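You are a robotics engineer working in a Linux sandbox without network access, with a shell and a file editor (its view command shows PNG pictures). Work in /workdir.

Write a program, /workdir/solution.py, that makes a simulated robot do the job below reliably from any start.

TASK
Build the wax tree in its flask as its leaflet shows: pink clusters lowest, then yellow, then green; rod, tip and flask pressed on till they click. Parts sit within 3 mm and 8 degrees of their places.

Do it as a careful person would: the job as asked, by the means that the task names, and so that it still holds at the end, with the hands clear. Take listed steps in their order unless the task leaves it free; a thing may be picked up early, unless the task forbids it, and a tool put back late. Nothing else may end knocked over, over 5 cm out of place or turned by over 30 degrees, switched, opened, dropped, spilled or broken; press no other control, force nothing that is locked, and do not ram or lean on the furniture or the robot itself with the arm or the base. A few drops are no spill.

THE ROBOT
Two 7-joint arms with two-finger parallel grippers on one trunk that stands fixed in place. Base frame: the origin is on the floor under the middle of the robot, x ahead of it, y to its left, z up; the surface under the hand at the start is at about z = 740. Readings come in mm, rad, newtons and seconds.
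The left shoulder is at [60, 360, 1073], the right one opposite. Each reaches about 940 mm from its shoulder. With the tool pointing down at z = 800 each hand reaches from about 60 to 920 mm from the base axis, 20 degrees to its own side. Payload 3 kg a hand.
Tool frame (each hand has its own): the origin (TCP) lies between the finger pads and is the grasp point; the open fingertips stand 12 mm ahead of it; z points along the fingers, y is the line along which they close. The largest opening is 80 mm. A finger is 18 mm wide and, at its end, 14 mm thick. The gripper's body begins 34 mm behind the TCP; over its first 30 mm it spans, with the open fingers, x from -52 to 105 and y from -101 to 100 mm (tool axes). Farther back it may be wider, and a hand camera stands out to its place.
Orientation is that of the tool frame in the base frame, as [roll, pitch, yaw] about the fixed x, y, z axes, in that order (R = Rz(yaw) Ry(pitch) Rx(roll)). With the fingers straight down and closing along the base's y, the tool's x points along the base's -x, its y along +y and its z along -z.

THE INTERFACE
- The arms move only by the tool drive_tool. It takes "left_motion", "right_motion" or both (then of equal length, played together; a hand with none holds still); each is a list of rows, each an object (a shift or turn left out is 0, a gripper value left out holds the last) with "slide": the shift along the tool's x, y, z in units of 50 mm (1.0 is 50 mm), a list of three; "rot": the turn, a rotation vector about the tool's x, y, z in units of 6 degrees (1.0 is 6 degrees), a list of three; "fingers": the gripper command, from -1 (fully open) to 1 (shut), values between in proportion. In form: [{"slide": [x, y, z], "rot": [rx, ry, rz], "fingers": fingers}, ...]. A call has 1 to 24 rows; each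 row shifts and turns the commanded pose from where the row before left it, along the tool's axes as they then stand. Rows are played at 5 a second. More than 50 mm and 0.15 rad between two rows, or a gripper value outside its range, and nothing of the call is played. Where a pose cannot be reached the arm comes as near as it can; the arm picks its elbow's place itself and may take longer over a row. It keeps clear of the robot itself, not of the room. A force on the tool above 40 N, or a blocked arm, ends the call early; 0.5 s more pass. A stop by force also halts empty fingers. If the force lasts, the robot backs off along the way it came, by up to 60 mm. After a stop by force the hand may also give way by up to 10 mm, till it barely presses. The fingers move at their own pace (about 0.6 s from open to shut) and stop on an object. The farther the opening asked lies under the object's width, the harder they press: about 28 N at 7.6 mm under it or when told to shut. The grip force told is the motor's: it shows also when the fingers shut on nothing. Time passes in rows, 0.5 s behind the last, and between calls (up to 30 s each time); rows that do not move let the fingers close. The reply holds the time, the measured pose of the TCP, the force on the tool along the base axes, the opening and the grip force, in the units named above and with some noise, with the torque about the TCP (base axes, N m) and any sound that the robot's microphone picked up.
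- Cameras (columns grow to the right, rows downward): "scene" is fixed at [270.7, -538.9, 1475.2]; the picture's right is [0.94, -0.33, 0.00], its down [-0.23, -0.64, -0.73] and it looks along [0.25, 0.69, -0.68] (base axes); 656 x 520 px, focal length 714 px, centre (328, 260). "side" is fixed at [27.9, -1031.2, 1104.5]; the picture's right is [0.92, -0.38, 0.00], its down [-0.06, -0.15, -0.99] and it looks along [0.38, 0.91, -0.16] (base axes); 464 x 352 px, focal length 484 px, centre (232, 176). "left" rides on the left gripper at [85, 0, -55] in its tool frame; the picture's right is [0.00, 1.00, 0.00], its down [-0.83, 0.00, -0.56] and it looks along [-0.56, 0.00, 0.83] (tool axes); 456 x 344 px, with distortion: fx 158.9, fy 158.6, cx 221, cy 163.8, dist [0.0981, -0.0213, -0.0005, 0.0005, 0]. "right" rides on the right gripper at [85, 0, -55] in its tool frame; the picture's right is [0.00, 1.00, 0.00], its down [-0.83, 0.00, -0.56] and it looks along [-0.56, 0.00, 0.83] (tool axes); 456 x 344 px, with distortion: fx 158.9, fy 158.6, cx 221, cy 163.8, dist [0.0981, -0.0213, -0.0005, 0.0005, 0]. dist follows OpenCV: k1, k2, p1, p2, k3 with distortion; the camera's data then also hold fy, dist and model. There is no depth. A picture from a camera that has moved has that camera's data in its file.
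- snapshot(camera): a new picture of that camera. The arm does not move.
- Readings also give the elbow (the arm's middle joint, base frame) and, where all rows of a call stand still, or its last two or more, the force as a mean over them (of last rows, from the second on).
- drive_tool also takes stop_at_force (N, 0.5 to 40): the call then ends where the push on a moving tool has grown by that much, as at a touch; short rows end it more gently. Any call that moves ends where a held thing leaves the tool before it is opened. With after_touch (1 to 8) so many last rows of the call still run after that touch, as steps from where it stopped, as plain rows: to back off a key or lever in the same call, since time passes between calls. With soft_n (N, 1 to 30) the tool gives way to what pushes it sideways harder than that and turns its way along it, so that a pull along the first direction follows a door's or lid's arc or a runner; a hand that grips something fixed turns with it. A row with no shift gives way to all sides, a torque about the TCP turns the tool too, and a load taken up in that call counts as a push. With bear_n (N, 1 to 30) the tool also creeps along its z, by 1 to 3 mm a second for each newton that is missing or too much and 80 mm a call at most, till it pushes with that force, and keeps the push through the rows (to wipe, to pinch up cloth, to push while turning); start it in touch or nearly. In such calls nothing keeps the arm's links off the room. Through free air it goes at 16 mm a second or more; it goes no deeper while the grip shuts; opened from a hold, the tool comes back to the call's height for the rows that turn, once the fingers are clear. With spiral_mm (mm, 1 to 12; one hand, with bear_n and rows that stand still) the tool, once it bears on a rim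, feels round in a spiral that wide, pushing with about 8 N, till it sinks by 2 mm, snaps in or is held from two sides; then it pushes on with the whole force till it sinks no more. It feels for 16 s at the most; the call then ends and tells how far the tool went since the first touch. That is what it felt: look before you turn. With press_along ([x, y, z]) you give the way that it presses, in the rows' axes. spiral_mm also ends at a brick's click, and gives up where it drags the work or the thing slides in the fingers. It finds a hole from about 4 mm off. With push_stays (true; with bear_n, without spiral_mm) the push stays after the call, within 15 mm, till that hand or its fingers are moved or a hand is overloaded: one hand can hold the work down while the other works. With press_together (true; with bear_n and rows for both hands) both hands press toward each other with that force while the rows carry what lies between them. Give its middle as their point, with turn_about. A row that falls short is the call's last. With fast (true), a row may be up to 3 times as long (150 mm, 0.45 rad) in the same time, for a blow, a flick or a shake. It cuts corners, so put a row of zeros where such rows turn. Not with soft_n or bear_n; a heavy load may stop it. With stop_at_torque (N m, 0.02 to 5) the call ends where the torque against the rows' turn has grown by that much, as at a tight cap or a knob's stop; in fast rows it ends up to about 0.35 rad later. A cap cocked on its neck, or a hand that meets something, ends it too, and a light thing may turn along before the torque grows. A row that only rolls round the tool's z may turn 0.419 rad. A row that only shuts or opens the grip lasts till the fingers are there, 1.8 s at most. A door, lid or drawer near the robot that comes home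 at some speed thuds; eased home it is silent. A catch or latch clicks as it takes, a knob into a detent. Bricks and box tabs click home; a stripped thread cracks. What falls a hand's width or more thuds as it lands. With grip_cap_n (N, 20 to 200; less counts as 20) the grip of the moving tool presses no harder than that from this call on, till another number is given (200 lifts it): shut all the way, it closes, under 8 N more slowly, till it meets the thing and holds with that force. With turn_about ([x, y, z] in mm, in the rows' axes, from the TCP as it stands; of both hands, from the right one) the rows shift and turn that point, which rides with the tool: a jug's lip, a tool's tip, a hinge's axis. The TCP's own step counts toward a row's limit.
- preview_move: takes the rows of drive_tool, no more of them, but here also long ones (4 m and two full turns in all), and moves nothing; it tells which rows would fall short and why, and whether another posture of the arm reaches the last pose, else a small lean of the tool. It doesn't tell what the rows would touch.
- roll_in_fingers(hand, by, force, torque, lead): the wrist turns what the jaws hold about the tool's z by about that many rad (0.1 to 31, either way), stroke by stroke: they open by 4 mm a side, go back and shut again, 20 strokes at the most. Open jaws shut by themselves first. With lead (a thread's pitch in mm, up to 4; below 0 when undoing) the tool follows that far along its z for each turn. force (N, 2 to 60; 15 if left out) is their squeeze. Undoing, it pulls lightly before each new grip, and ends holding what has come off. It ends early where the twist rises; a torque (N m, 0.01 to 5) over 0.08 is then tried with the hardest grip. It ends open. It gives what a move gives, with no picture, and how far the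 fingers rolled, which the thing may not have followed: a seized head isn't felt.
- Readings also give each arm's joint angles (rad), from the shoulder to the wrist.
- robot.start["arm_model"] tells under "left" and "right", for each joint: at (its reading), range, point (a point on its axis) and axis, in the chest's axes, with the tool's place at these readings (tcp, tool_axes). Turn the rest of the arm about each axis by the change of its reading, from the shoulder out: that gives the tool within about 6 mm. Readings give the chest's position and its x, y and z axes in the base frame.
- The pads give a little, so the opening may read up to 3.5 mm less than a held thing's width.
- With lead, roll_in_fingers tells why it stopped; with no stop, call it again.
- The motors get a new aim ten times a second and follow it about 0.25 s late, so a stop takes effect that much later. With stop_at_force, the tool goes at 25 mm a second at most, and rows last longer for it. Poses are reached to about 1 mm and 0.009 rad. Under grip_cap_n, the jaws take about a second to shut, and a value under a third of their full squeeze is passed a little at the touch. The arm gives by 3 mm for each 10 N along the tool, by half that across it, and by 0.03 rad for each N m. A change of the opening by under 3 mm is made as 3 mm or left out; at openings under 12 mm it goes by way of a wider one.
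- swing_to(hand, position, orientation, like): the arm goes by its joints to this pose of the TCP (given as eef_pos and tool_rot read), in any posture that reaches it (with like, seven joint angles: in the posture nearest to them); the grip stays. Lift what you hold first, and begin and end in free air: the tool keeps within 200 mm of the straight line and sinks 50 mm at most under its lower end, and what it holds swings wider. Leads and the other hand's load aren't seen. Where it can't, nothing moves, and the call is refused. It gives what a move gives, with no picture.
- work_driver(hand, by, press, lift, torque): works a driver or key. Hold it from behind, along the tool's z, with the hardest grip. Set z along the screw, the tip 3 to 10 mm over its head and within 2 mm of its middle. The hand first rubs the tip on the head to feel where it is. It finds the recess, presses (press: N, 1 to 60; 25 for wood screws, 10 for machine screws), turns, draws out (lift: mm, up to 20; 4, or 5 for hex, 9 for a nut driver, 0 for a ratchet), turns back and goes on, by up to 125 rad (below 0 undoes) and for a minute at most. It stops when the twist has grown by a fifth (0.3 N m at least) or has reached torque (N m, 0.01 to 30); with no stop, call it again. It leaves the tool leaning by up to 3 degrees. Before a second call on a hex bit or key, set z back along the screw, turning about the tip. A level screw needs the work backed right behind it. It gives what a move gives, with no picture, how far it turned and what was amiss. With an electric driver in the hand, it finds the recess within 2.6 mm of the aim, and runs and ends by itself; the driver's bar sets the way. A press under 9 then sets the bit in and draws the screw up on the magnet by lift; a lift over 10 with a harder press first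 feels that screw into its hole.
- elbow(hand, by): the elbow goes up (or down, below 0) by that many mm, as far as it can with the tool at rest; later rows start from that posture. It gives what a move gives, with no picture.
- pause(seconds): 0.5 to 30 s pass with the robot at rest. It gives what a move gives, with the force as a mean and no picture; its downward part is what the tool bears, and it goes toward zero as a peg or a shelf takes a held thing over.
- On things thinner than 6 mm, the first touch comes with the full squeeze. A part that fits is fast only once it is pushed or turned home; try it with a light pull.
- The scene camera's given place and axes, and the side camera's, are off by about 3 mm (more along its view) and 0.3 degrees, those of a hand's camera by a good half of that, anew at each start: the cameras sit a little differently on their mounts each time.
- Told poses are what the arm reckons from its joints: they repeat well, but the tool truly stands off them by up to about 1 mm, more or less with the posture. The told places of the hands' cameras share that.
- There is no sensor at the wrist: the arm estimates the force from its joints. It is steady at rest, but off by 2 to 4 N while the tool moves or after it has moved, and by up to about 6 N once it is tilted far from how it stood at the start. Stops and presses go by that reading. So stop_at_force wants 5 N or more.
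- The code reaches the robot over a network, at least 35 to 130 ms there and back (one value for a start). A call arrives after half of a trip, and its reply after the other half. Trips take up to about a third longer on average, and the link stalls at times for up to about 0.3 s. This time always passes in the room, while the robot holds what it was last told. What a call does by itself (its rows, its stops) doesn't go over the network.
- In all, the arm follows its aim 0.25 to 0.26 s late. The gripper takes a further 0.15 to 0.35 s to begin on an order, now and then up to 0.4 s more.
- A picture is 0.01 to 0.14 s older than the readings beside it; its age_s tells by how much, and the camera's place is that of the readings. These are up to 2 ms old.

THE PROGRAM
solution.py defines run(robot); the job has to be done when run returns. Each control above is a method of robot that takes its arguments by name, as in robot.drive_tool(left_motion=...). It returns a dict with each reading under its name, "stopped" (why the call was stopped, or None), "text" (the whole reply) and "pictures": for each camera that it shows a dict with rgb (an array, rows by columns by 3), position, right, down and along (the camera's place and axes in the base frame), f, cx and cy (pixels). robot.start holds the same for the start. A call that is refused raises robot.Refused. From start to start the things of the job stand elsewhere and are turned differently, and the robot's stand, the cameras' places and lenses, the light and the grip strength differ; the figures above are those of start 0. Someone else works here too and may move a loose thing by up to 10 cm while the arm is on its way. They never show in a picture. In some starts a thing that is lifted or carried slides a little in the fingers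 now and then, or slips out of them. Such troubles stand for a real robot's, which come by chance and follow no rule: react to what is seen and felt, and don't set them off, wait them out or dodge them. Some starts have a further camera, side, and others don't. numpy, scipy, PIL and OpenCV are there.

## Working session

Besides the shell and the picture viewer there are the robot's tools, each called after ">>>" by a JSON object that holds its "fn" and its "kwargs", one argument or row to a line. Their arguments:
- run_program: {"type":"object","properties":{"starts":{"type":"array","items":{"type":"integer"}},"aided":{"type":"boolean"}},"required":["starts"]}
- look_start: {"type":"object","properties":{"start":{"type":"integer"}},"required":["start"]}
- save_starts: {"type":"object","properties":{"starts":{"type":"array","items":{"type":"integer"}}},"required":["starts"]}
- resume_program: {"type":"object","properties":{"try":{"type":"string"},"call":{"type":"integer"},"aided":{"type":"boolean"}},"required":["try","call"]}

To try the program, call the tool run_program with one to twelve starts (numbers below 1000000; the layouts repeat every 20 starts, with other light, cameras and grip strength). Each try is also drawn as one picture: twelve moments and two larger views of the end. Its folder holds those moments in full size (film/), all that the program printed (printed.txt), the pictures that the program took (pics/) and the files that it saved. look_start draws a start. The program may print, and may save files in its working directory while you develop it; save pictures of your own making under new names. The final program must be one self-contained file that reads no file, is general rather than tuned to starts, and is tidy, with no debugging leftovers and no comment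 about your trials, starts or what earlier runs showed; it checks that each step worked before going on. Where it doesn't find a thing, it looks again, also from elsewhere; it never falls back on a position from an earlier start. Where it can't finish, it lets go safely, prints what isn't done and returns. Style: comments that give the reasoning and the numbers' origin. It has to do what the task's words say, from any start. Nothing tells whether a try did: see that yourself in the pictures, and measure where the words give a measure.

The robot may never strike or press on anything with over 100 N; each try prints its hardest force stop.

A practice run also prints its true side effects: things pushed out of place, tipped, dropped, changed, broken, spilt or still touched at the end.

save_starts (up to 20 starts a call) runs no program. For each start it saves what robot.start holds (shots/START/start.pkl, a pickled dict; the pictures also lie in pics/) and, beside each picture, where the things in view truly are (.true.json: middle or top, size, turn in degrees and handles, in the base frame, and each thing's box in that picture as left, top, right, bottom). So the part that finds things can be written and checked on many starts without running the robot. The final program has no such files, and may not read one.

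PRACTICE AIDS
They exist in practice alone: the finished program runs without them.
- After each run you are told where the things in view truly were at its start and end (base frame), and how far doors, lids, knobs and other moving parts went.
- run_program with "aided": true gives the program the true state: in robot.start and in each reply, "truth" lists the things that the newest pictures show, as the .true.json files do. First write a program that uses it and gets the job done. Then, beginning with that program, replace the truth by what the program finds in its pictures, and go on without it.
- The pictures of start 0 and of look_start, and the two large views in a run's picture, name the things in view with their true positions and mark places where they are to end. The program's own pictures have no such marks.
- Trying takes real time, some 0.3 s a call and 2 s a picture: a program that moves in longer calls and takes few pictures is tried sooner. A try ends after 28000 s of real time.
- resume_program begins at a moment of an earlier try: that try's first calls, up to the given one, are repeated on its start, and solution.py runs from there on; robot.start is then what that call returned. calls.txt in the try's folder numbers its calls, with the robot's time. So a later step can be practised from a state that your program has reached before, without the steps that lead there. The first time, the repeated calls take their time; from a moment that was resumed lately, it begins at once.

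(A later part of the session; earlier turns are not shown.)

>>> {"fn": "run_program", "kwargs": {
  "starts": [14],
  "aided": true
}}

```text
start 14: the program ran to its end; ended at 29 s after 34 calls; force stops 0; side effects: none; picture: runs/006_start14/film.png
truly, at the start (base frame, mm): sprue base middle [538.0, 123.0, 748.0], turned -154.0 degrees; bead cluster middle [605.0, -144.0, 746.0], turned 19.0 degrees; bead cluster middle [650.0, 357.0, 746.0], turned 83.0 degrees; disc cluster middle [486.0, 285.0, 746.0], turned 177.0 degrees; disc cluster middle [562.0, 326.0, 746.0], turned 109.0 degrees; earring cluster middle [436.0, 173.0, 746.0], turned 12.0 degrees; earring cluster middle [710.0, 260.0, 746.0], turned 63.0 degrees; earring cluster middle [641.0, 239.0, 746.0], turned -7.0 degrees; earring cluster middle [432.0, -32.0, 746.0], turned 78.0 degrees; flask sleeve middle [427.0, 54.0, 757.0], turned 33.0 degrees; sprue rod middle [655.0, 20.0, 805.0], turned -90.0 degrees; wax tip middle [536.0, 255.0, 747.0], turned 150.0 degrees; casting flask middle [739.0, 110.0, 770.0], turned -99.0 degrees; end plate middle [508.0, -280.0, 753.0], turned -90.0 degrees; hatch panel middle [640.0, -263.0, 786.0], turned 180.0 degrees; barrel panel middle [640.0, -305.0, 786.0], turned 0.0 degrees
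truly, at the end (base frame, mm): sprue base middle [537.0, 123.0, 748.0], turned -154.0 degrees; bead cluster middle [605.0, -144.0, 746.0], turned 19.0 degrees; bead cluster middle [650.0, 357.0, 746.0], turned 83.0 degrees; disc cluster middle [486.0, 285.0, 746.0], turned 177.0 degrees; disc cluster middle [562.0, 326.0, 746.0], turned 109.0 degrees; earring cluster middle [436.0, 173.0, 746.0], turned 12.0 degrees; earring cluster middle [710.0, 260.0, 746.0], turned 63.0 degrees; earring cluster middle [641.0, 239.0, 746.0], turned -7.0 degrees; earring cluster middle [432.0, -32.0, 746.0], turned 78.0 degrees; flask sleeve middle [427.0, 54.0, 757.0], turned 33.0 degrees; sprue rod middle [537.0, 123.0, 802.0], turned -90.0 degrees; wax tip middle [536.0, 255.0, 747.0], turned 150.0 degrees; casting flask middle [739.0, 110.0, 770.0], turned -99.0 degrees; end plate middle [508.0, -280.0, 753.0], turned -90.0 degrees; wax tree leaflet middle [898.0, 174.0, 873.0], turned -91.0 degrees; hatch panel middle [640.0, -263.0, 786.0], turned 180.0 degrees
on the tool changed by as much as was asked; the commanded pose now lies on the row's line, as far along as the tool got
left go [538.  123.  814.8] err [ 0.8 -0.4 24.2] [0.02 0.11 0.21] F [-1.7, 1.8, -1.3] w 9.9 t 22.9 []
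['time: 22.9', 'left_eef_pos: [538.8, 122.6, 839.0]', 'left_tool_rot: [-3.142, -0.002, -3.138]', 'left_ft_force: [-1.7, 1.8, -1.3]', 'left_torque: [-0.1, -0.14, 0.12]', 'left_gripper_width: 9.9', 'left_grip_force: 30.8', 'heard: snap', "stopped in row 5 (left hand): the force on the tool changed by as much as was asked; the commanded pose now lies on the row's line, as far along as the tool got"]
   T {'name': 'sprue base', 'centre': [538.0, 123.0, 749.0], 'size': [73.0, 73.0, 16.0], 'yaw': -154.0, 'tilt': 1, 'foot_top_z': [740.0, 757.0]}
   T {'name': 'sprue rod', 'centre': [539.0, 122.0, 802.0], 'size': [17.0, 17.0, 111.0], 'yaw': -90.0, 'tilt': 1, 'foot_top_z': [747.0, 858.0]}
STOP stopped in row 8 (left hand): the force on the tool changed by as much as was asked; the commanded pose now lies on the row's line, as far along as the tool got
left go [538. 123. 814.] err [-0.2 -0.2 24.9] [0.02 0.11 0.21] F [-2.2, 0.2, 1.8] w 9.9 t 25.2 []
['time: 25.2', 'left_eef_pos: [537.8, 122.8, 838.9]', 'left_tool_rot: [-3.142, -0.002, -3.138]', 'left_ft_force: [-2.2, 0.2, 1.8]', 'left_torque: [0.16, -0.04, 0.12]', 'left_gripper_width: 9.9', 'left_grip_force: 31.4', "stopped in row 8 (left hand): the force on the tool changed by as much as was asked; the commanded pose now lies on the row's line, as far along as the tool got"]
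   T {'name': 'sprue base', 'centre': [537.0, 123.0, 748.0], 'size': [73.0, 73.0, 16.0], 'yaw': -154.0, 'tilt': 1, 'foot_top_z': [740.0, 757.0]}
   T {'name': 'sprue rod', 'centre': [537.0, 123.0, 802.0], 'size': [17.0, 17.0, 111.0], 'yaw': -90.0, 'tilt': 1, 'foot_top_z': [746.0, 858.0]}
['time: 27.8', 'left_eef_pos: [537.7, 124.1, 837.8]', 'left_tool_rot: [-3.142, -0.002, -3.138]', 'left_ft_force: [-0.5, -0.9, -2.4]', 'left_mean force: [-0.72, -1.18, -1.12]', 'left_torque: [0.18, 0.03, 0.1]', 'left_gripper_width: 39.7', 'left_grip_force: 0.2']
left go [538. 123. 920.] err [0.1 0.  0.4] [ 0.03  0.11 -0.21] F [0.3, -1.9, -1.2] w 39.7 t 28.8 []
   T {'name': 'sprue base', 'centre': [537.0, 123.0, 748.0], 'size': [73.0, 73.0, 16.0], 'yaw': -154.0, 'tilt': 0, 'foot_top_z': [740.0, 756.0]}
   T {'name': 'sprue rod', 'centre': [537.0, 123.0, 802.0], 'size': [17.0, 17.0, 111.0], 'yaw': -90.0, 'tilt': 0, 'foot_top_z': [746.0, 857.0]}
```

```bash
cd /workdir; cut -c1-420 runs/006_start14/printed.txt | head -24; cat > mont.py <<'EOF'
import cv2,glob,sys,numpy as np
# mont.py run pattern first count [cols] [scale]
run,pat,a,n=sys.argv[1],sys.argv[2],int(sys.argv[3]),int(sys.argv[4])
cols=int(sys.argv[5]) if len(sys.argv)>5 else 3; sc=float(sys.argv[6]) if len(sys.argv)>6 else 1
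d=glob.glob(f'runs/{run}*')[0]
import re
f=[x for x in sorted(glob.glob(d+'/pics/*.png')) if re.search(pat,x.split('/')[-1])]
print(len(f)); f=f[a:a+n] if a>=0 else f[a:][:n]
ims=[]
for x in f:
    im=cv2.resize(cv2.imread(x),(int(456*sc),int(344*sc)),interpolation=cv2.INTER_CUBIC if sc>1 else cv2.INTER_AREA); cv2.putText(im,x.split('/')[-1][:-4],(4,14),0,.45,(0,255,255),1); ims.append(im)
while len(ims)%cols: ims.append(ims[0]*0)
cv2.imwrite('v/a.png',np.vstack([np.hstack(ims[i:i+cols]) for i in range(0,len(ims),cols)]))
EOF
python3 mont.py 006 'left|right' 2 12
```

```text
right go [ 520  -60 1000] err [ 0.1  0.1 -0.1] [-0.1  -0.21  0.17] F [-1.8, 0.4, -2.1] w 80.0 t 2.8 []
left go [ 655.   20. 1000.] err [-0.5  0.5 -0.3] [ 0.09 -0.   -0.03] F [0.8, -0.3, -1.1] w 40.0 t 5.2 []
left go [655.  20. 900.] err [ 0.7 -1.   0.9] [-0.02 -0.11 -0.03] F [-1.2, -1.9, -0.1] w 40.0 t 6.4 []
left go [655.  20. 843.] err [-0.2 -0.1 -0.3] [-0.02 -0.11 -0.09] F [-0.8, 0.9, 1.5] w 40.0 t 7.5 []
['time: 8.8', 'left_eef_pos: [654.8, 20.0, 842.6]', 'left_tool_rot: [3.142, 0.002, 3.14]', 'left_ft_force: [-0.6, 0.3, 0.4]', 'left_mean force: [-0.54, 0.38, 0.25]', 'left_torque: [-0.07, 0.0, 0.19]', 'left_gripper_width: 9.9', 'left_grip_force: 31.2']
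left go [655.  20. 846.] err [-0.4  0.  -0.4] [-0.02 -0.11 -0.09] F [-0.5, 0.1, -2.0] w 9.9 t 9.8 []
left go [655.  20. 850.] err [0.4 0.8 0.3] [-0.09  0.52  0.38] F [-0.6, -0.8, -1.4] w 9.9 t 10.6 []
left go [655.  20. 860.] err [-0.2  0.1 -0.8] [ 0.43 -0.12 -0.21] F [0.0, 1.2, -1.4] w 9.9 t 11.4 []
left go [655.  20. 890.] err [ 0.2 -0.6  0.3] [-0.38 -0.23 -0.21] F [-0.6, 0.8, -1.6] w 9.9 t 12.8 []
   T {'name': 'sprue rod', 'centre': [656.0, 19.0, 853.0], 'size': [17.0, 17.0, 111.0], 'yaw': -90.0, 'tilt': 0, 'foot_top_z': [798.0, 909.0]}
left go [538. 123. 890.] err [ 0.1 -1.3  0.5] [0.21 0.29 0.32] F [-0.8, 0.3, 0.0] w 9.9 t 15.2 []
right go [455  60 860] err [ 0.8  0.3 -0.6] [-0.14 -0.15  0.04] F [-1.6, -1.3, 0.0] w 80.0 t 17.0 []
left go [538. 123. 858.] err [-0.2  0.2  0.3] [-0.21 -0.23 -0.21] F [0.7, -1.9, -0.8] w 9.9 t 17.9 []
STOP stopped in row 12 (left hand): the force on the tool changed by as much as was asked; the commanded pose now lies on the row's line, as far along as the tool got
left go [538.  123.  833.3] err [-0.2 -0.2  6.5] [0.02 0.11 0.09] F [-1.2, -0.5, -1.9] w 9.9 t 21.1 []
['time: 21.1', 'left_eef_pos: [537.8, 122.8, 839.8]', 'left_tool_rot: [-3.142, -0.002, -3.14]', 'left_ft_force: [-1.2, -0.5, -1.9]', 'left_torque: [0.14, -0.11, 0.17]', 'left_gripper_width: 9.9', 'left_grip_force: 30.9', "stopped in row 12 (left hand): the force on the tool changed by as much as was asked; the commanded pose now lies on the row's line, as far along as the tool got"]
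   T {'name': 'sprue base', 'centre': [538.0, 123.0, 748.0], 'size': [73.0, 73.0, 16.0], 'yaw': -154.0, 'tilt': 0, 'foot_top_z': [740.0, 756.0]}
   T {'name': 'sprue rod', 'centre': [538.0, 123.0, 803.0], 'size': [17.0, 17.0, 111.0], 'yaw': -90.0, 'tilt': 0, 'foot_top_z': [747.0, 858.0]}
STOP stopped in row 5 (left hand): the force on the tool changed by as much as was asked; the commanded pose now lies on the row's line, as far along as the tool got
left go [538.  123.  814.8] err [ 0.8 -0.4 24.2] [0.02 0.11 0.21] F [-1.7, 1.8, -1.3] w 9.9 t 22.9 []
['time: 22.9', 'left_eef_pos: [538.8, 122.6, 839.0]', 'left_tool_rot: [-3.142, -0.002, -3.138]', 'left_ft_force: [-1.7, 1.8, -1.3]', 'left_torque: [-0.1, -0.14, 0.12]', 'left_gripper_width: 9.9', 'left_grip_force: 30.8', 'heard: snap', "stopped in row 5 (left hand): the force on the tool changed by as much as was asked; the commanded pose now lies on the row's line, as far along as the tool got"]
   T {'name': 'sprue base', 'centre': [538.0, 123.0, 749.0], 'size': [73.0, 73.0, 16.0], 'yaw': -154.0, 'tilt': 1, 'foot_top_z': [740.0, 757.0]}
   T {'name': 'sprue rod', 'centre': [539.0, 122.0, 802.0], 'size': [17.0, 17.0, 111.0], 'yaw': -90.0, 'tilt': 1, 'foot_top_z': [747.0, 858.0]}
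STOP stopped in row 8 (left hand): the force on the tool changed by as much as was asked; the commanded pose now lies on the row's line, as far along as the tool got
14
```

View /workdir/v/a.png

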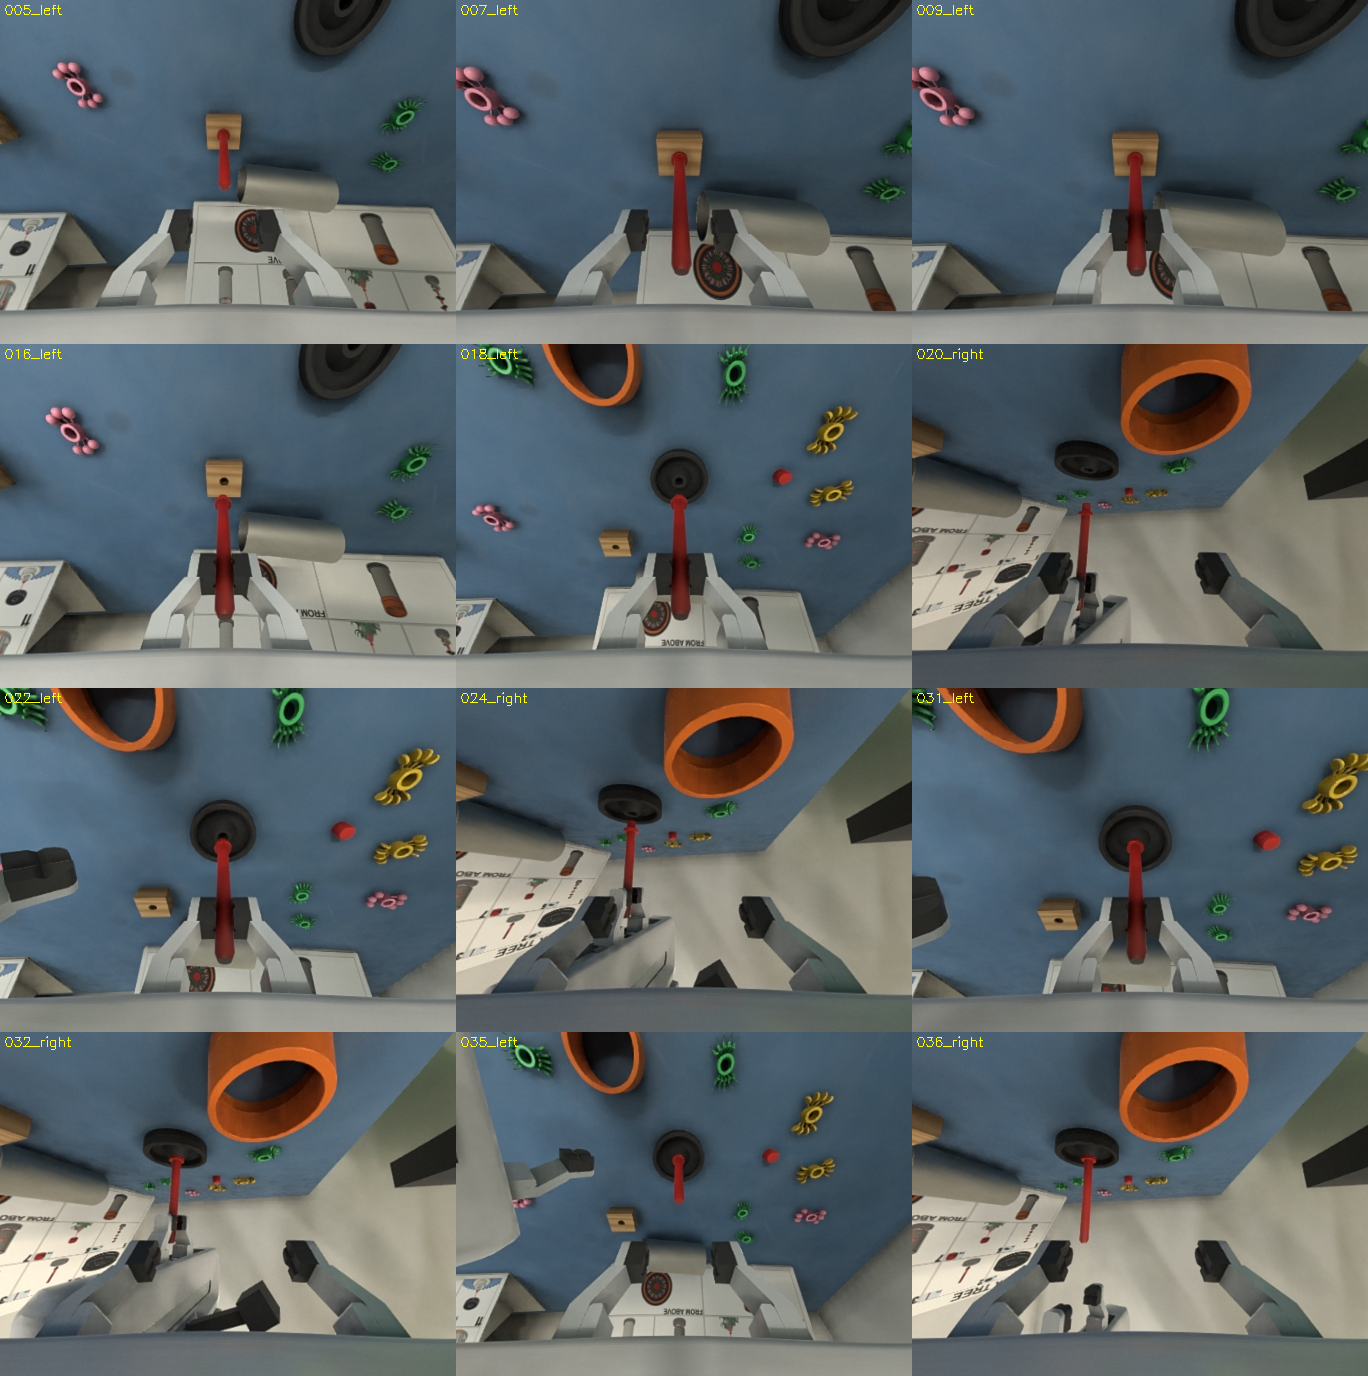

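```bash
cd /workdir; cat > lib0.py <<'EOF'
import numpy as np, cv2, time, pickle, json
from scipy.spatial.transform import Rotation as Rot
def rpy(a): return Rot.from_euler('xyz', a).as_matrix()
def rv(v): return Rot.from_rotvec(v).as_matrix()
def Rz(a): return rv([0,0,a])
DOWN = np.diag([-1.,1,-1])
class Bot:
    def __init__(s, robot):
        s.r = robot; s.last = robot.start; s.st = dict(robot.start)
        s.cmd={h:s.pose(h) for h in ('left','right')}
    def upd(s, rep):
        s.last = rep
        s.st.update({k:v for k,v in rep.items()})
        return rep
    def pose(s, h):
        return np.array(s.st[h+'_eef_pos'],float), rpy(s.st[h+'_tool_rot'])
    def rows(s, p0,R0,p1,R1,step=45,ang=0.14,n=None):
        w = Rot.from_matrix(R0.T@R1).as_rotvec()
        n = n or max(1,int(np.ceil(max(np.linalg.norm(p1-p0)/step, np.linalg.norm(w)/ang))))
        out=[];R=R0
        for i in range(n):
            out.append({'slide':list(map(float,R.T@(p1-p0)/n/50)),'rot':list(map(float,w/n/np.radians(6)))})
            R=R@rv(w/n)
        return out
    def go(s,h,p,R=None,fingers=None,step=45,ang=0.14,still=0,quiet=False,**kw):
        p=np.array(p,float)
        p0,R0=s.cmd[h]; R = R0 if R is None else R
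        rows=s.rows(p0,R0,p,R,step,ang)+[{} for _ in range(still)]
        if fingers is not None: rows[0]['fingers']=fingers
        s.cmd[h]=(p,R)
        for i in range(0,len(rows),24):
            rep=s.upd(s.r.drive_tool(**{h+'_motion':rows[i:i+24]},**kw))
            if rep['stopped']: print('STOP',rep['stopped']); s.cmd[h]=s.pose(h); break
        q,Q=s.pose(h)
        if not quiet: print(h,'go',np.round(p,1),'err',np.round(q-p,1),np.round(np.degrees(Rot.from_matrix(Q@R.T).as_rotvec()),2),'F',rep[h+'_ft_force'],'w',rep[h+'_gripper_width'],'t',rep['time'],[l for l in rep['text'].split('\n') if 'heard' in l])
        return rep
    def snap(s,c):
        rep=s.upd(s.r.snapshot(camera=c)); return rep['pictures'][c]
    def truth(s,*names,cam='scene'):
        rep=s.upd(s.r.snapshot(camera=cam))
        for t in rep['truth']:
            if any(n in t['name'] for n in names): print('   T',t['name'],t['centre'],t['yaw'],t['tilt'],t['foot_top_z'])
        return rep['truth']
    def tell(s): print([l for l in s.last['text'].split('\n') if not any(k in l for k in('chest','elbow','joint','right_'))])
EOF
cat lib0.py > solution.py; cat >> solution.py <<'EOF'
def run(robot):
    b=Bot(robot)
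    rng=np.random.default_rng(0)
    for i in range(6):
        b.go('left',[550+rng.uniform(-100,100),200+rng.uniform(-100,100),950],Rz(rng.uniform(-1,1))@DOWN)
    p=np.array([550,200,950.])
    b.go('left',p,DOWN)
    print('still'); b.go('left',p,still=5); b.go('left',p,still=5)
    print('small x')
    for i in range(8): p=p+[0.3,0,0]; b.go('left',p); print('    ',b.st['left_joint angles'])
    print('small y')
    for i in range(8): p=p+[0,0.3,0]; b.go('left',p)
    print('down')
    for i in range(6): p=p+[0,0,-5]; b.go('left',p)
    print('down slow')
    for i in range(4): p=p+[0,0,-10]; b.go('left',p,step=2,stop_at_force=10)
    print(robot.preview_move(left_motion=[{'slide':[-10,0,0]},{'slide':[0,0,1]}]))
    print(robot.preview_move(left_motion=[{'slide':[-1,0,0]},{'rot':[0,0,40]}]))
    print(robot.preview_move(left_motion=[{'slide':[-1,0,0]}]))
    print(b.last)
EOF
```

```text
(no output)
```

>>> {"fn": "run_program", "kwargs": {
  "starts": [14]
}}

```text
start 14: the program ran to its end; ended at 45 s after 38 calls; force stops 0; side effects: none; picture: runs/007_start14/film.png
truly, at the start (base frame, mm): sprue base middle [538.0, 123.0, 748.0], turned -154.0 degrees; bead cluster middle [605.0, -144.0, 746.0], turned 19.0 degrees; bead cluster middle [650.0, 357.0, 746.0], turned 83.0 degrees; disc cluster middle [486.0, 285.0, 746.0], turned 177.0 degrees; disc cluster middle [562.0, 326.0, 746.0], turned 109.0 degrees; earring cluster middle [436.0, 173.0, 746.0], turned 12.0 degrees; earring cluster middle [710.0, 260.0, 746.0], turned 63.0 degrees; earring cluster middle [641.0, 239.0, 746.0], turned -7.0 degrees; earring cluster middle [432.0, -32.0, 746.0], turned 78.0 degrees; flask sleeve middle [427.0, 54.0, 757.0], turned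 33.0 degrees; sprue rod middle [655.0, 20.0, 805.0], turned -90.0 degrees; wax tip middle [536.0, 255.0, 747.0], turned 150.0 degrees; casting flask middle [739.0, 110.0, 770.0], turned -99.0 degrees; end plate middle [508.0, -280.0, 753.0], turned -90.0 degrees; hatch panel middle [640.0, -263.0, 786.0], turned 180.0 degrees; barrel panel middle [640.0, -305.0, 786.0], turned 0.0 degrees
truly, at the end (base frame, mm): sprue base middle [538.0, 123.0, 748.0], turned -154.0 degrees; bead cluster middle [605.0, -144.0, 746.0], turned 19.0 degrees; bead cluster middle [650.0, 357.0, 746.0], turned 83.0 degrees; disc cluster middle [486.0, 285.0, 746.0], turned 177.0 degrees; disc cluster middle [562.0, 326.0, 746.0], turned 109.0 degrees; earring cluster middle [436.0, 173.0, 746.0], turned 12.0 degrees; earring cluster middle [710.0, 260.0, 746.0], turned 63.0 degrees; earring cluster middle [641.0, 239.0, 746.0], turned -7.0 degrees; earring cluster middle [432.0, -32.0, 746.0], turned 78.0 degrees; flask sleeve middle [427.0, 54.0, 757.0], turned 33.0 degrees; sprue rod middle [655.0, 20.0, 805.0], turned -90.0 degrees; wax tip middle [536.0, 255.0, 747.0], turned 150.0 degrees; casting flask middle [739.0, 110.0, 770.0], turned -99.0 degrees; end plate middle [508.0, -280.0, 753.0], turned -90.0 degrees; hatch panel middle [640.0, -263.0, 786.0], turned 180.0 degrees; wax tree leaflet middle [898.0, 174.0, 873.0], turned -91.0 degrees
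9.7 []
left go [552.4 202.4 900. ] err [0.1 0.4 0.6] [-0.09  0.   -0.21] F [0.4, 0.3, -1.8] w 80.0 t 41.4 []
left go [552.4 202.4 890. ] err [-0.2  0.3 -0.1] [-0.09  0.   -0.21] F [-1.4, 2.2, -0.4] w 80.0 t 43.0 []
left go [552.4 202.4 880. ] err [-0.1  0.2 -0.3] [-0.09  0.   -0.21] F [-1.3, -0.6, -0.8] w 80.0 t 44.6 []
{'stopped': None, 'text': 'left hand would fall short: row 1, 2 (row 1: the arm is stretched; short by 201.0 mm and 0.0 rad; no clear posture reaches the last pose from here)', 'left hand would fall short': 'row 1, 2 (row 1: the arm is stretched; short by 201.0 mm and 0.0 rad; no clear posture reaches the last pose from here)', 'pictures': {}}
{'stopped': None, 'text': 'every row is in reach', 'every row is in reach': '', 'pictures': {}}
{'stopped': None, 'text': 'every row is in reach', 'every row is in reach': '', 'pictures': {}}
{'stopped': None, 'text': "time: 44.6\nleft_eef_pos: [552.3, 202.6, 879.7]\nleft_tool_rot: [-3.14, 0.0, 3.138]\nleft_ft_force: [-1.3, -0.6, -0.8]\nleft_torque: [0.05, -0.17, 0.01]\nleft_gripper_width: 80.0\nleft_grip_force: 0.2\nleft_joint angles: [0.253, 0.222, 0.054, 2.342, -0.017, 0.578, 0.318]\nleft_elbow: [204.0, 317.9, 1363.0]\nright_eef_pos: [483.6, -38.4, 978.9]\nright_tool_rot: [3.141, 0.0, 3.141]\nright_ft_force: [0.2, -1.1, -0.9]\nright_torque: [-0.06, 0.16, 0.02]\nright_gripper_width: 80.0\nright_grip_force: 0.1\nright_joint angles: [0.557, 0.07, 0.093, 2.238, -0.009, 0.834, 0.656]\nright_elbow: [144.1, -298.8, 1383.0]\nleft joints allow a turn about the tool's z of: [4.712, -1.92]\nchest position: [0.1, 0.1, 1072.9]\nchest axes: [[1.0, 0.0, 0.0], [0.0, 1.0, 0.0], [0.0, 0.0, 1.0]]", 'time': 44.6, 'left_eef_pos': [552.3, 202.6, 879.7], 'left_tool_rot': [-3.14, 0.0, 3.138], 'left_ft_force': [-1.3, -0.6, -0.8], 'left_torque':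 [0.05, -0.17, 0.01], 'left_gripper_width': 80.0, 'left_grip_force': 0.2, 'left_joint angles': [0.253, 0.222, 0.054, 2.342, -0.017, 0.578, 0.318], 'left_elbow': [204.0, 317.9, 1363.0], 'right_eef_pos': [483.6, -38.4, 978.9], 'right_tool_rot': [3.141, 0.0, 3.141], 'right_ft_force': [0.2, -1.1, -0.9], 'right_torque': [-0.06, 0.16, 0.02], 'right_gripper_width': 80.0, 'right_grip_force': 0.1, 'right_joint angles': [0.557, 0.07, 0.093, 2.238, -0.009, 0.834, 0.656], 'right_elbow': [144.1, -298.8, 1383.0], "left joints allow a turn about the tool's z of": [4.712, -1.92], 'chest position': [0.1, 0.1, 1072.9], 'chest axes': [[1.0, 0.0, 0.0], [0.0, 1.0, 0.0], [0.0, 0.0, 1.0]], 'pictures': {}}
```

```bash
cd /workdir; cut -c1-1500 runs/007*/printed.txt | sed -e 's/left go//' -e 's/w 80.0//'
```

```text
 [577.4 154.  950. ] err [-1.  -0.7 -0.5] [ 0.12  0.5  -0.2 ] F [0.8, 1.3, -0.5]  t 2.0 []
 [453.3 262.7 950. ] err [0.2 0.  0.6] [-0.01 -0.27  0.  ] F [1.0, -1.0, -0.6]  t 5.2 []
 [571.3 245.9 950. ] err [-0.1 -0.4 -0.2] [ 0.21 -0.1  -0.38] F [-0.6, 0.8, -1.9]  t 7.0 []
 [637.  263.2 950. ] err [-0.1 -0.3  0.2] [-0.02  0.24 -0.4 ] F [-0.8, 0.1, 0.0]  t 9.2 []
 [621.5 106.7 950. ] err [ 0.1  0.8 -0.7] [ 0.29  0.14 -0.21] F [0.0, 0.0, -0.7]  t 12.0 []
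 [485.1 272.6 950. ] err [1.1 0.1 0.2] [ 0.08  0.12 -0.08] F [1.2, 0.1, -0.6]  t 14.4 []
 [550. 200. 950.] err [ 0.2 -0.6 -0.4] [-0.09  0.11 -0.32] F [-0.4, 0.5, -0.1]  t 15.8 []
still
 [550. 200. 950.] err [ 0.   0.4 -0.2] [-0.09  0.   -0.21] F [0.4, 0.9, -0.2]  t 18.3 []
 [550. 200. 950.] err [ 0.   0.4 -0.1] [-0.09  0.   -0.21] F [0.2, 0.9, -0.2]  t 20.1 []
small x
 [550.3 200.  950. ] err [-0.3  0.4 -0.1] [-0.09  0.   -0.21] F [0.3, 0.9, -0.2]  t 20.9 []
     [0.255, 0.073, 0.059, 2.32, -0.003, 0.747, 0.312]
 [550.6 200.  950. ] err [-0.6  0.4 -0.1] [-0.09  0.   -0.21] F [0.3, 0.9, -0.2]  t 21.8 []
     [0.255, 0.073, 0.059, 2.32, -0.003, 0.747, 0.312]
 [550.9 200.  950. ] err [0.3 0.5 0. ] [-0.09  0.   -0.21] F [0.9, -0.9, -0.9]  t 22.6 []
     [0.255, 0.077, 0.059, 2.316, -0.003, 0.749, 0.312]
 [551.2 200.  950. ] err [-0.4  0.2  0.1] [-0.09  0.   -0.21] F [0.4, -0.6, -0.5]  t 23.4 []
     [0.255, 0.075, 0.059, 2.316, -0.003, 0.749, 0.312]
 [551.5 200.  950. ] err [-0.7  0.2  0.1] [-0.09  0.   -0.21] F [0.2, -0.7, -0.4]  t 24.2 []
     [0.255, 0.075, 0.059, 2.316, -0.003, 0.749, 0.312]
 [551.8 200.  950. ] err [-0.2  1.   0.2] [-0.09  0.   -0.21] F [-2.3, 0.4, -0.6]  t 25.0 []
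     [0.255, 0.077, 0.059, 2.314, -0.003, 0.749, 0.311]
 [552.1 200.  950. ] err [0.  0.1 0. ] [-0.09  0.   -0.21] F [-0.4, 0.3, -1.8]  t 25.9 []
     [0.255, 0.079, 0.059, 2.313, -0.003, 0.75, 0.312]
 [552.4 200.  950. ] err [-0.2  0.3  0.1] [-0.09  0.   -0.21] F [-0.1, 0.3, -1.9]  t 26.7 []
     [0.255, 0.079, 0.059, 2.313, -0.003, 0.75, 0.312]
small y
 [552.4 200.3 950. ] err [-0.2  0.   0.1] [-0.09  0.   -0.21] F [-0.2, 0.2, -2.0]  t 27.5 []
 [552.4 200.6 950. ] err [-0.2 -0.3  0.1] [-0.09  0.   -0.21] F [-0.2, 0.3, -1.9]  t 28.4 []
 [552.4 200.9 950. ] err [0.4 0.4 0.3] [-0.09  0.   -0.21] F [-1.8, 1.2, -1.8]  t 29.2 []
 [552.4 201.2 950. ] err [ 0.4 -0.   0.2] [-0.09  0.   -0.21] F [-1.9, 1.3, -1.9]  t 30.0 []
 [552.4 201.5 950. ] err [-0.4  0.6  0.1] [-0.09  0.   -0.21] F [-1.4, 0.9, -1.0]  t 30.8 []
 [552.4 201.8 950. ] err [-0.3  0.2  0.1] [-0.09  0.   -0.21] F [-1.5, 1.1, -1.0]  t 31.6 []
 [552.4 202.1 950. ] err [-0.3 -0.1  0.1] [-0.09  0.   -0.21] F [-1.5, 1.1, -1.1]  t 32.4 []
 [552.4 202.4 950. ] err [0.5 0.3 0.3] [-0.09  0.   -0.21] F [-0.9, 0.3, -1.2]  t 33.2 []
down
 [552.4 202.4 945. ] err [-0.4  1.1  0.2] [-0.09  0.   -0.21] F [-2.7, 0.8, -0.7]  t 34.0 []
 [552.4 202.4 940. ] err [0.7 0.1 0. ] [-0.09  0.   -0.21] F [-0.5, -0.2, -0.8]  t 34.9 []
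 [552.4 202.4 935. ] err [0.  0.6 0.6] [-0.09  0.   -0.21] F [-0.9, 1.5, -0.6]  t 35.6 []
 [552.4 202.4 930. ] err [0.1 0.3 0.4] [-0.09  0.   -0.21] F [-0.4, 0.9, -0.7]  t 36.5 []
 [552.4 202.4 925. ] err [0.2 0.3 0.2] [-0.09  0.   -0.21] F [-1.0, 0.9, -0.7]  t 37.3 []
 [552.4 202.4 920. ] err [-0.3  0.8 -0.1] [-0.09  0.   -0.21] F [-0.3, 0.2, -1.1]  t 38.1 []
down slow
 [552.4 202.4 910. ] err [ 0.   0.3 -0.2] [-0.09  0.   -0.21] F [-1.2, -0.7, -1.5]  t 39.7 []
 [552.4 202.4 900. ] err [0.1 0.4 0.6] [-0.09  0.   -0.21] F [0.4, 0.3, -1.8]  t 41.4 []
 [552.4 202.4 890. ] err [-0.2  0.3 -0.1] [-0.09  0.   -0.21] F [-1.4, 2.2, -0.4]  t 43.0 []
 [552.4 202.4 880. ] err [-0.1  0.2 -0.3] [-0.09  0.   -0.21] F [-1.3, -0.6, -0.8]  t 44.6 []
{'stopped': None, 'text': 'left hand would fall short: row 1, 2 (row 1: the arm is stretched; short by 201.0 mm and 0.0 rad; no clear posture reaches the last pose from here)', 'left hand would fall short': 'row 1, 2 (row 1: the arm is stretched; short by 201.0 mm and 0.0 rad; no clear posture reaches the last pose from here)', 'pictures': {}}
{'stopped': None, 'text': 'every row is in reach', 'every row is in reach': '', 'pictures': {}}
{'stopped': None, 'text': 'every row is in reach', 'every row is in reach': '', 'pictures': {}}
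{'stopped': None, 'text': "time: 44.6\nleft_eef_pos: [552.3, 202.6, 879.7]\nleft_tool_rot: [-3.14, 0.0, 3.138]\nleft_ft_force: [-1.3, -0.6, -0.8]\nleft_torque: [0.05, -0.17, 0.01]\nleft_gripper_width: 80.0\nleft_grip_force: 0.2\nleft_joint angles: [0.253, 0.222, 0.054, 2.342, -0.017, 0.578, 0.318]\nleft_elbow: [204.0, 317.9, 1363.0]\nright_eef_pos: [483.6, -38.4, 978.9]\nright_tool_rot: [3.141, 0.0, 3.141]\nright_ft_force: [0.2, -1.1, -0.9]\nright_torque: [-0.06, 0.16, 0.02]\nright_gripper_width: 80.0\nright_grip_force: 0.1\nright_joint angles: [0.557, 0.07, 0.093, 2.238, -0.009, 0.834, 0.656]\nright_elbow: [144.1, -298.8, 1383.0]\nleft joints allow a turn about the tool's z of: [4.712, -1.92]\nchest position: [0.1, 0.1, 1072.9]\nchest axes: [[1.0, 0.0, 0.0], [0.0, 1.0, 0.0], [0.0, 0.0, 1.0]]", 'time': 44.6, 'left_eef_pos': [552.3, 202.6, 879.7], 'left_tool_rot': [-3.14, 0.0, 3.138], 'left_ft_force': [-1.3, -0.6, -0.8], 'left_torque': [0.05, -0.17, 0.01], 'left_gripper_width': 80.0, 'left_grip_force': 0.2, 'left_joint angles': [0.253, 0.222, 0.054, 2.342, -0.017, 0.578, 0.318], 'left_elbow': [204.0, 317.9, 1363.0], 'right_eef_pos': [483.6, -38.4, 978.9], 'right_tool_rot': [3.141, 0.0, 3.141], 'right_ft_force': [0.2, -1.1, -0.9], 'right_torque': [-0.06, 0.16, 0.02], 'right_gripper_width': 80.0, 'right_grip_force': 0.1, 'right_joint angles': [0.557, 0.07, 0.093, 2.238, -0.009, 0.834, 0.656], 'right_elbow': [144.1, -298.8, 1383.0], "left joints allow a turn about the tool's z of
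```

```bash
cd /workdir
cat lib0.py > solution.py; cat >> solution.py <<'EOF'
def wrap(a,per): return (a+per/2)%per-per/2
def run(robot):
    b=Bot(robot); L='left'
    T=robot.start['truth']
    def get(n): return [t for t in T if t['name']==n]
    def fing(w): return 1-w/40
    def grip(f,**k): b.upd(robot.drive_tool(left_motion=[{'fingers':f}],**k)); print('   grip',b.st['left_gripper_width'],b.st['left_grip_force'],[l for l in b.last['text'].split('\n') if 'heard' in l])
    rod=np.array(get('sprue rod')[0]['centre']); base=np.array(get('sprue base')[0]['centre'])
    b.go('right',[350,-400,1100],DOWN)
    b.go(L,[rod[0],rod[1],1000],DOWN,fingers=0.0)
    b.go(L,[rod[0],rod[1],843],DOWN); grip(1)
    b.go(L,[rod[0],rod[1],890],DOWN,step=15)
    b.go(L,[base[0],base[1],890],DOWN)
    b.go(L,[base[0],base[1],858],DOWN)
    b.go(L,[base[0],base[1],830],DOWN,step=2,stop_at_force=25)
    grip(0); b.go(L,[base[0],base[1],920],DOWN)
    base=np.array([t for t in b.truth('sprue') if t['name']=='sprue base'][0]['centre'])
    order=get('bead cluster')+get('disc cluster')+get('earring cluster')
    for i,t in enumerate(order):
        c=np.array(t['centre']); yaw=wrap(np.radians(t['yaw']),np.pi)
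        if t['centre'][0]>700: yaw=wrap(yaw,2*np.pi)
        R=Rz(yaw)@DOWN
        b.go(L,[c[0],c[1],900],R,fingers=fing(32)); b.go(L,[c[0],c[1],775],R); 
        if i%2==0: b.snap(L)
        b.go(L,[c[0],c[1],753.5],R,step=10)
        grip(1)
        b.go(L,[c[0],c[1],900],R)
        R=Rz(np.radians(-45 if i%2 else 45))@DOWN
        b.go(L,[base[0],base[1],900],R)
        b.go(L,[base[0],base[1],876],R)
        b.snap(L)
        ztop=760+11*i+13.5+1.5
        b.go(L,[base[0],base[1],max(829,ztop)],R,step=4,stop_at_force=6)
        if i%2==0: b.snap(L)
        grip(fing(30))
        b.go(L,[base[0],base[1],900],R)
        for u in b.truth('cluster','sprue',cam='left') : pass
        print('---')
EOF
```

```text
(no output)
```

>>> {"fn": "run_program", "kwargs": {
  "starts": [14],
  "aided": true
}}

```text
start 14: the program ran to its end; ended at 134 s after 115 calls; force stops 3, the hardest at 48 N; side effects: wax tier1 broken; wax tier2 broken; wax tier3 broken; wax tier4 broken; wax tier5 broken; wax tier6 broken; picture: runs/008_start14/film.png
truly, at the start (base frame, mm): sprue base middle [538.0, 123.0, 748.0], turned -154.0 degrees; bead cluster middle [605.0, -144.0, 746.0], turned 19.0 degrees; bead cluster middle [650.0, 357.0, 746.0], turned 83.0 degrees; disc cluster middle [486.0, 285.0, 746.0], turned 177.0 degrees; disc cluster middle [562.0, 326.0, 746.0], turned 109.0 degrees; earring cluster middle [436.0, 173.0, 746.0], turned 12.0 degrees; earring cluster middle [710.0, 260.0, 746.0], turned 63.0 degrees; earring cluster middle [641.0, 239.0, 746.0], turned -7.0 degrees; earring cluster middle [432.0, -32.0, 746.0], turned 78.0 degrees; flask sleeve middle [427.0, 54.0, 757.0], turned 33.0 degrees; sprue rod middle [655.0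, 20.0, 805.0], turned -90.0 degrees; wax tip middle [536.0, 255.0, 747.0], turned 150.0 degrees; casting flask middle [739.0, 110.0, 770.0], turned -99.0 degrees; end plate middle [508.0, -280.0, 753.0], turned -90.0 degrees; hatch panel middle [640.0, -263.0, 786.0], turned 180.0 degrees; barrel panel middle [640.0, -305.0, 786.0], turned 0.0 degrees
truly, at the end (base frame, mm): sprue base middle [538.0, 123.0, 748.0], turned -154.0 degrees; bead cluster middle [538.0, 123.0, 841.0], turned 50.0 degrees; bead cluster middle [538.0, 123.0, 852.0], turned -40.0 degrees; disc cluster middle [583.0, 185.0, 746.0], turned 95.0 degrees; disc cluster middle [571.0, 209.0, 745.0], turned -148.0 degrees; earring cluster middle [466.0, 41.0, 749.0], turned 70.0 degrees; earring cluster middle [587.0, 144.0, 746.0], turned -41.0 degrees; earring cluster middle [538.0, 123.0, 864.0], turned 46.0 degrees; earring cluster middle [537.0, 123.0, 875.0], turned -42.0 degrees; flask sleeve middle [427.0, 54.0, 757.0], turned 33.0 degrees; sprue rod middle [538.0, 123.0, 802.0], turned -90.0 degrees; wax tip middle [536.0, 255.0, 747.0], turned 150.0 degrees; casting flask middle [739.0, 110.0, 770.0], turned -99.0 degrees; bearing bush middle [408.0, -425.0, 748.0], turned -90.0 degrees; wax tree leaflet middle [898.0, 174.0, 873.0], turned -91.0 degrees; shaft spacer middle [475.0, -398.0, 751.0], turned -90.0 degrees
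. ] [ 0.11 -0.06  0.01] F [-1.2, 0.6, 0.7] w 11.6 t 115.8 []
   grip 29.6 0.0 []
left go [538. 123. 900.] err [-0.5  0.6 -0.9] [-0.02 -0.02  0.13] F [0.3, -0.6, -2.3] w 29.6 t 118.0 []
   T sprue base [538.0, 123.0, 748.0] -154.0 0 [740.0, 756.0]
   T bead cluster [538.0, 123.0, 843.0] 50.0 0 [838.0, 849.0]
   T bead cluster [538.0, 123.0, 854.0] -41.0 0 [849.0, 860.0]
   T disc cluster [583.0, 185.0, 746.0] 95.0 0 [740.0, 751.0]
   T disc cluster [571.0, 209.0, 745.0] -148.0 180 [740.0, 751.0]
   T earring cluster [466.0, 41.0, 749.0] 70.0 36 [736.0, 762.0]
   T earring cluster [587.0, 144.0, 746.0] -41.0 0 [740.0, 752.0]
   T earring cluster [538.0, 122.0, 866.0] 46.0 0 [860.0, 872.0]
   T earring cluster [432.0, -32.0, 746.0] 78.0 0 [740.0, 752.0]
   T sprue rod [538.0, 123.0, 802.0] -90.0 0 [746.0, 857.0]
---
left go [432. -32. 900.] err [-0.2  0.6  0.1] [0.04 0.2  0.3 ] F [0.2, -0.3, -1.1] w 32.8 t 120.0 []
left go [432. -32. 775.] err [0.1 0.6 0.3] [0.15 0.18 0.13] F [0.5, 0.1, -1.5] w 32.8 t 121.4 []
left go [432.  -32.  753.5] err [-1.   0.3  0.2] [0.15 0.18 0.13] F [1.1, 0.9, -1.0] w 32.8 t 122.6 []
   grip 11.6 31.0 ['heard: crack']
left go [432. -32. 900.] err [-0.6  0.9 -0.1] [0.17 0.23 0.13] F [0.6, 0.9, -2.2] w 11.6 t 125.5 []
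left go [538. 123. 900.] err [ 0.1  0.1 -0.2] [0.06 0.35 0.1 ] F [-1.3, 1.3, 0.0] w 11.6 t 129.3 []
left go [538. 123. 876.] err [ 0.5 -0.3  7.4] [-0.06  0.06  0.28] F [-2.5, 2.5, 16.7] w 11.6 t 130.1 []
STOP stopped in row 2 (left hand): the force on the tool changed by as much as was asked; the commanded pose now lies on the row's line, as far along as the tool got
left go [538. 123. 852.] err [ 0.3 -0.2 30.7] [-0.15 -0.02  0.28] F [-1.5, 0.3, 0.8] w 11.6 t 131.4 []
   grip 29.6 0.1 []
left go [538. 123. 900.] err [-0.6  0.5 -0.4] [-0.06  0.06 -0.24] F [-1.2, -0.5, -0.5] w 29.6 t 133.4 []
   T sprue base [538.0, 123.0, 748.0] -154.0 0 [740.0, 756.0]
   T bead cluster [538.0, 123.0, 841.0] 50.0 0 [836.0, 847.0]
   T bead cluster [538.0, 123.0, 852.0] -40.0 0 [847.0, 858.0]
   T disc cluster [583.0, 185.0, 746.0] 95.0 0 [740.0, 751.0]
   T disc cluster [571.0, 209.0, 745.0] -148.0 180 [740.0, 751.0]
   T earring cluster [466.0, 41.0, 749.0] 70.0 36 [736.0, 762.0]
   T earring cluster [587.0, 144.0, 746.0] -41.0 0 [740.0, 752.0]
   T earring cluster [538.0, 123.0, 864.0] 46.0 0 [858.0, 870.0]
   T earring cluster [537.0, 123.0, 875.0] -42.0 0 [869.0, 881.0]
   T sprue rod [538.0, 123.0, 802.0] -90.0 0 [746.0, 857.0]
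---
```

```bash
cd /workdir; grep -E "STOP|grip|heard|T .*\[5[34][0-9].0, 12|---" runs/008*/printed.txt | cut -c1-200; python3 mont.py 008 left 1 12
```

```text
   grip 9.9 31.2 []
left go [538. 123. 830.] err [ 0.7 -0.3  8.7] [-0.09 -0.4  -0.09] F [-6.5, 2.5, 18.9] w 9.9 t 15.4 ['heard: snap']
   grip 39.7 0.1 []
   T sprue base [538.0, 123.0, 748.0] -154.0 0 [740.0, 756.0]
   T sprue rod [538.0, 123.0, 802.0] -90.0 0 [746.0, 857.0]
   grip 13.6 30.5 ['heard: crack']
STOP stopped in row 5 (left hand): the force on the tool changed by as much as was asked; the commanded pose now lies on the row's line, as far along as the tool got
   grip 29.9 0.0 []
   T sprue base [538.0, 123.0, 748.0] -154.0 0 [740.0, 756.0]
   T bead cluster [539.0, 123.0, 860.0] 45.0 0 [854.0, 866.0]
   T sprue rod [538.0, 123.0, 802.0] -90.0 0 [746.0, 857.0]
---
   grip 13.6 30.8 ['heard: crack']
STOP stopped in row 2 (left hand): the force on the tool changed by as much as was asked; the commanded pose now lies on the row's line, as far along as the tool got
   grip 29.6 0.1 []
   T sprue base [538.0, 123.0, 748.0] -154.0 0 [740.0, 756.0]
   T bead cluster [538.0, 123.0, 860.0] 45.0 0 [854.0, 866.0]
   T bead cluster [536.0, 123.0, 871.0] -44.0 0 [865.0, 877.0]
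   T sprue rod [538.0, 123.0, 802.0] -90.0 0 [746.0, 857.0]
---
   grip 11.6 31.1 ['heard: crack']
STOP stopped in row 2 (left hand): the force on the tool changed by as much as was asked; the commanded pose now lies on the row's line, as far along as the tool got
   grip 29.6 0.1 []
   T sprue base [538.0, 123.0, 748.0] -154.0 0 [740.0, 756.0]
   T bead cluster [538.0, 123.0, 852.0] 44.0 0 [847.0, 858.0]
   T bead cluster [537.0, 123.0, 863.0] -44.0 0 [858.0, 869.0]
   T disc cluster [538.0, 123.0, 874.0] -135.0 0 [869.0, 880.0]
   T sprue rod [538.0, 123.0, 802.0] -90.0 0 [746.0, 857.0]
---
   grip 11.6 31.2 ['heard: crack']
STOP stopped in row 2 (left hand): the force on the tool changed by as much as was asked; the commanded pose now lies on the row's line, as far along as the tool got
   grip 29.9 0.1 []
   T sprue base [538.0, 123.0, 748.0] -154.0 0 [740.0, 756.0]
   T bead cluster [538.0, 123.0, 847.0] 46.0 0 [841.0, 852.0]
   T bead cluster [538.0, 123.0, 858.0] -44.0 1 [852.0, 864.0]
   T disc cluster [540.0, 123.0, 869.0] -135.0 1 [863.0, 875.0]
   T disc cluster [540.0, 121.0, 880.0] 135.0 1 [874.0, 886.0]
   T sprue rod [538.0, 123.0, 802.0] -90.0 0 [746.0, 857.0]
---
   grip 11.6 31.0 ['heard: crack']
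STOP stopped in row 1 (left hand): the force on the tool passed its limit at 48 N (the readings are from after the stop); the commanded pose is now the measured one
STOP stopped in row 2 (left hand): the force on the tool changed by as much as was asked; the commanded pose now lies on the row's line, as far along as the tool got
   grip 29.6 0.0 []
   T sprue base [538.0, 123.0, 748.0] -154.0 0 [740.0, 756.0]
   T bead cluster [538.0, 123.0, 846.0] 47.0 0 [840.0, 851.0]
   T bead cluster [538.0, 123.0, 857.0] -43.0 1 [851.0, 863.0]
   T disc cluster [538.0, 125.0, 868.0] -135.0 1 [862.0, 874.0]
   T disc cluster [539.0, 123.0, 879.0] 135.0 1 [873.0, 885.0]
   T earring cluster [542.0, 123.0, 890.0] 43.0 1 [884.0, 897.0]
   T sprue rod [538.0, 123.0, 802.0] -90.0 0 [746.0, 857.0]
---
   grip 11.6 31.2 ['heard: crack']
STOP stopped in row 1 (left hand): the force on the tool passed its limit at 46 N (the readings are from after the stop); the commanded pose is now the measured one
STOP stopped in row 2 (left hand): the force on the tool changed by as much as was asked; the commanded pose now lies on the row's line, as far along as the tool got
   grip 29.6 0.1 []
   T sprue base [538.0, 123.0, 748.0] -154.0 0 [740.0, 756.0]
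   T bead cluster [538.0, 123.0, 843.0] 48.0 0 [838.0, 849.0]
   T bead cluster [538.0, 123.0, 854.0] -42.0 1 [849.0, 860.0]
   T disc cluster [538.0, 125.0, 865.0] -135.0 1 [860.0, 871.0]
   T disc cluster [539.0, 124.0, 876.0] 135.0 1 [871.0, 882.0]
   T earring cluster [540.0, 121.0, 888.0] -46.0 1 [882.0, 894.0]
   T sprue rod [538.0, 123.0, 802.0] -90.0 0 [746.0, 857.0]
---
left go [641. 239. 900.] err [-0.7  1.2 -0.4] [0.1  0.1  0.21] F [0.5, -0.4, -1.4] w 32.8 t 106.1 ['heard: thud, thud']
STOP stopped in row 3 (left hand): the force on the tool passed its limit at 40 N (the readings are from after the stop); the commanded pose is now the measured one
   grip 11.9 31.6 ['heard: crack']
STOP stopped in row 3 (left hand): the force on the tool changed by as much as was asked; the commanded pose now lies on the row's line, as far along as the tool got
   grip 29.6 0.0 []
   T sprue base [538.0, 123.0, 748.0] -154.0 0 [740.0, 756.0]
   T bead cluster [538.0, 123.0, 843.0] 50.0 0 [838.0, 849.0]
   T bead cluster [538.0, 123.0, 854.0] -41.0 0 [849.0, 860.0]
   T earring cluster [538.0, 122.0, 866.0] 46.0 0 [860.0, 872.0]
   T sprue rod [538.0, 123.0, 802.0] -90.0 0 [746.0, 857.0]
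---
   grip 11.6 31.0 ['heard: crack']
STOP stopped in row 2 (left hand): the force on the tool changed by as much as was asked; the commanded pose now lies on the row's line, as far along as the tool got
   grip 29.6 0.1 []
   T sprue base [538.0, 123.0, 748.0] -154.0 0 [740.0, 756.0]
   T bead cluster [538.0, 123.0, 841.0] 50.0 0 [836.0, 847.0]
   T bead cluster [538.0, 123.0, 852.0] -40.0 0 [847.0, 858.0]
   T earring cluster [538.0, 123.0, 864.0] 46.0 0 [858.0, 870.0]
   T earring cluster [537.0, 123.0, 875.0] -42.0 0 [869.0, 881.0]
   T sprue rod [538.0, 123.0, 802.0] -90.0 0 [746.0, 857.0]
---
25
```

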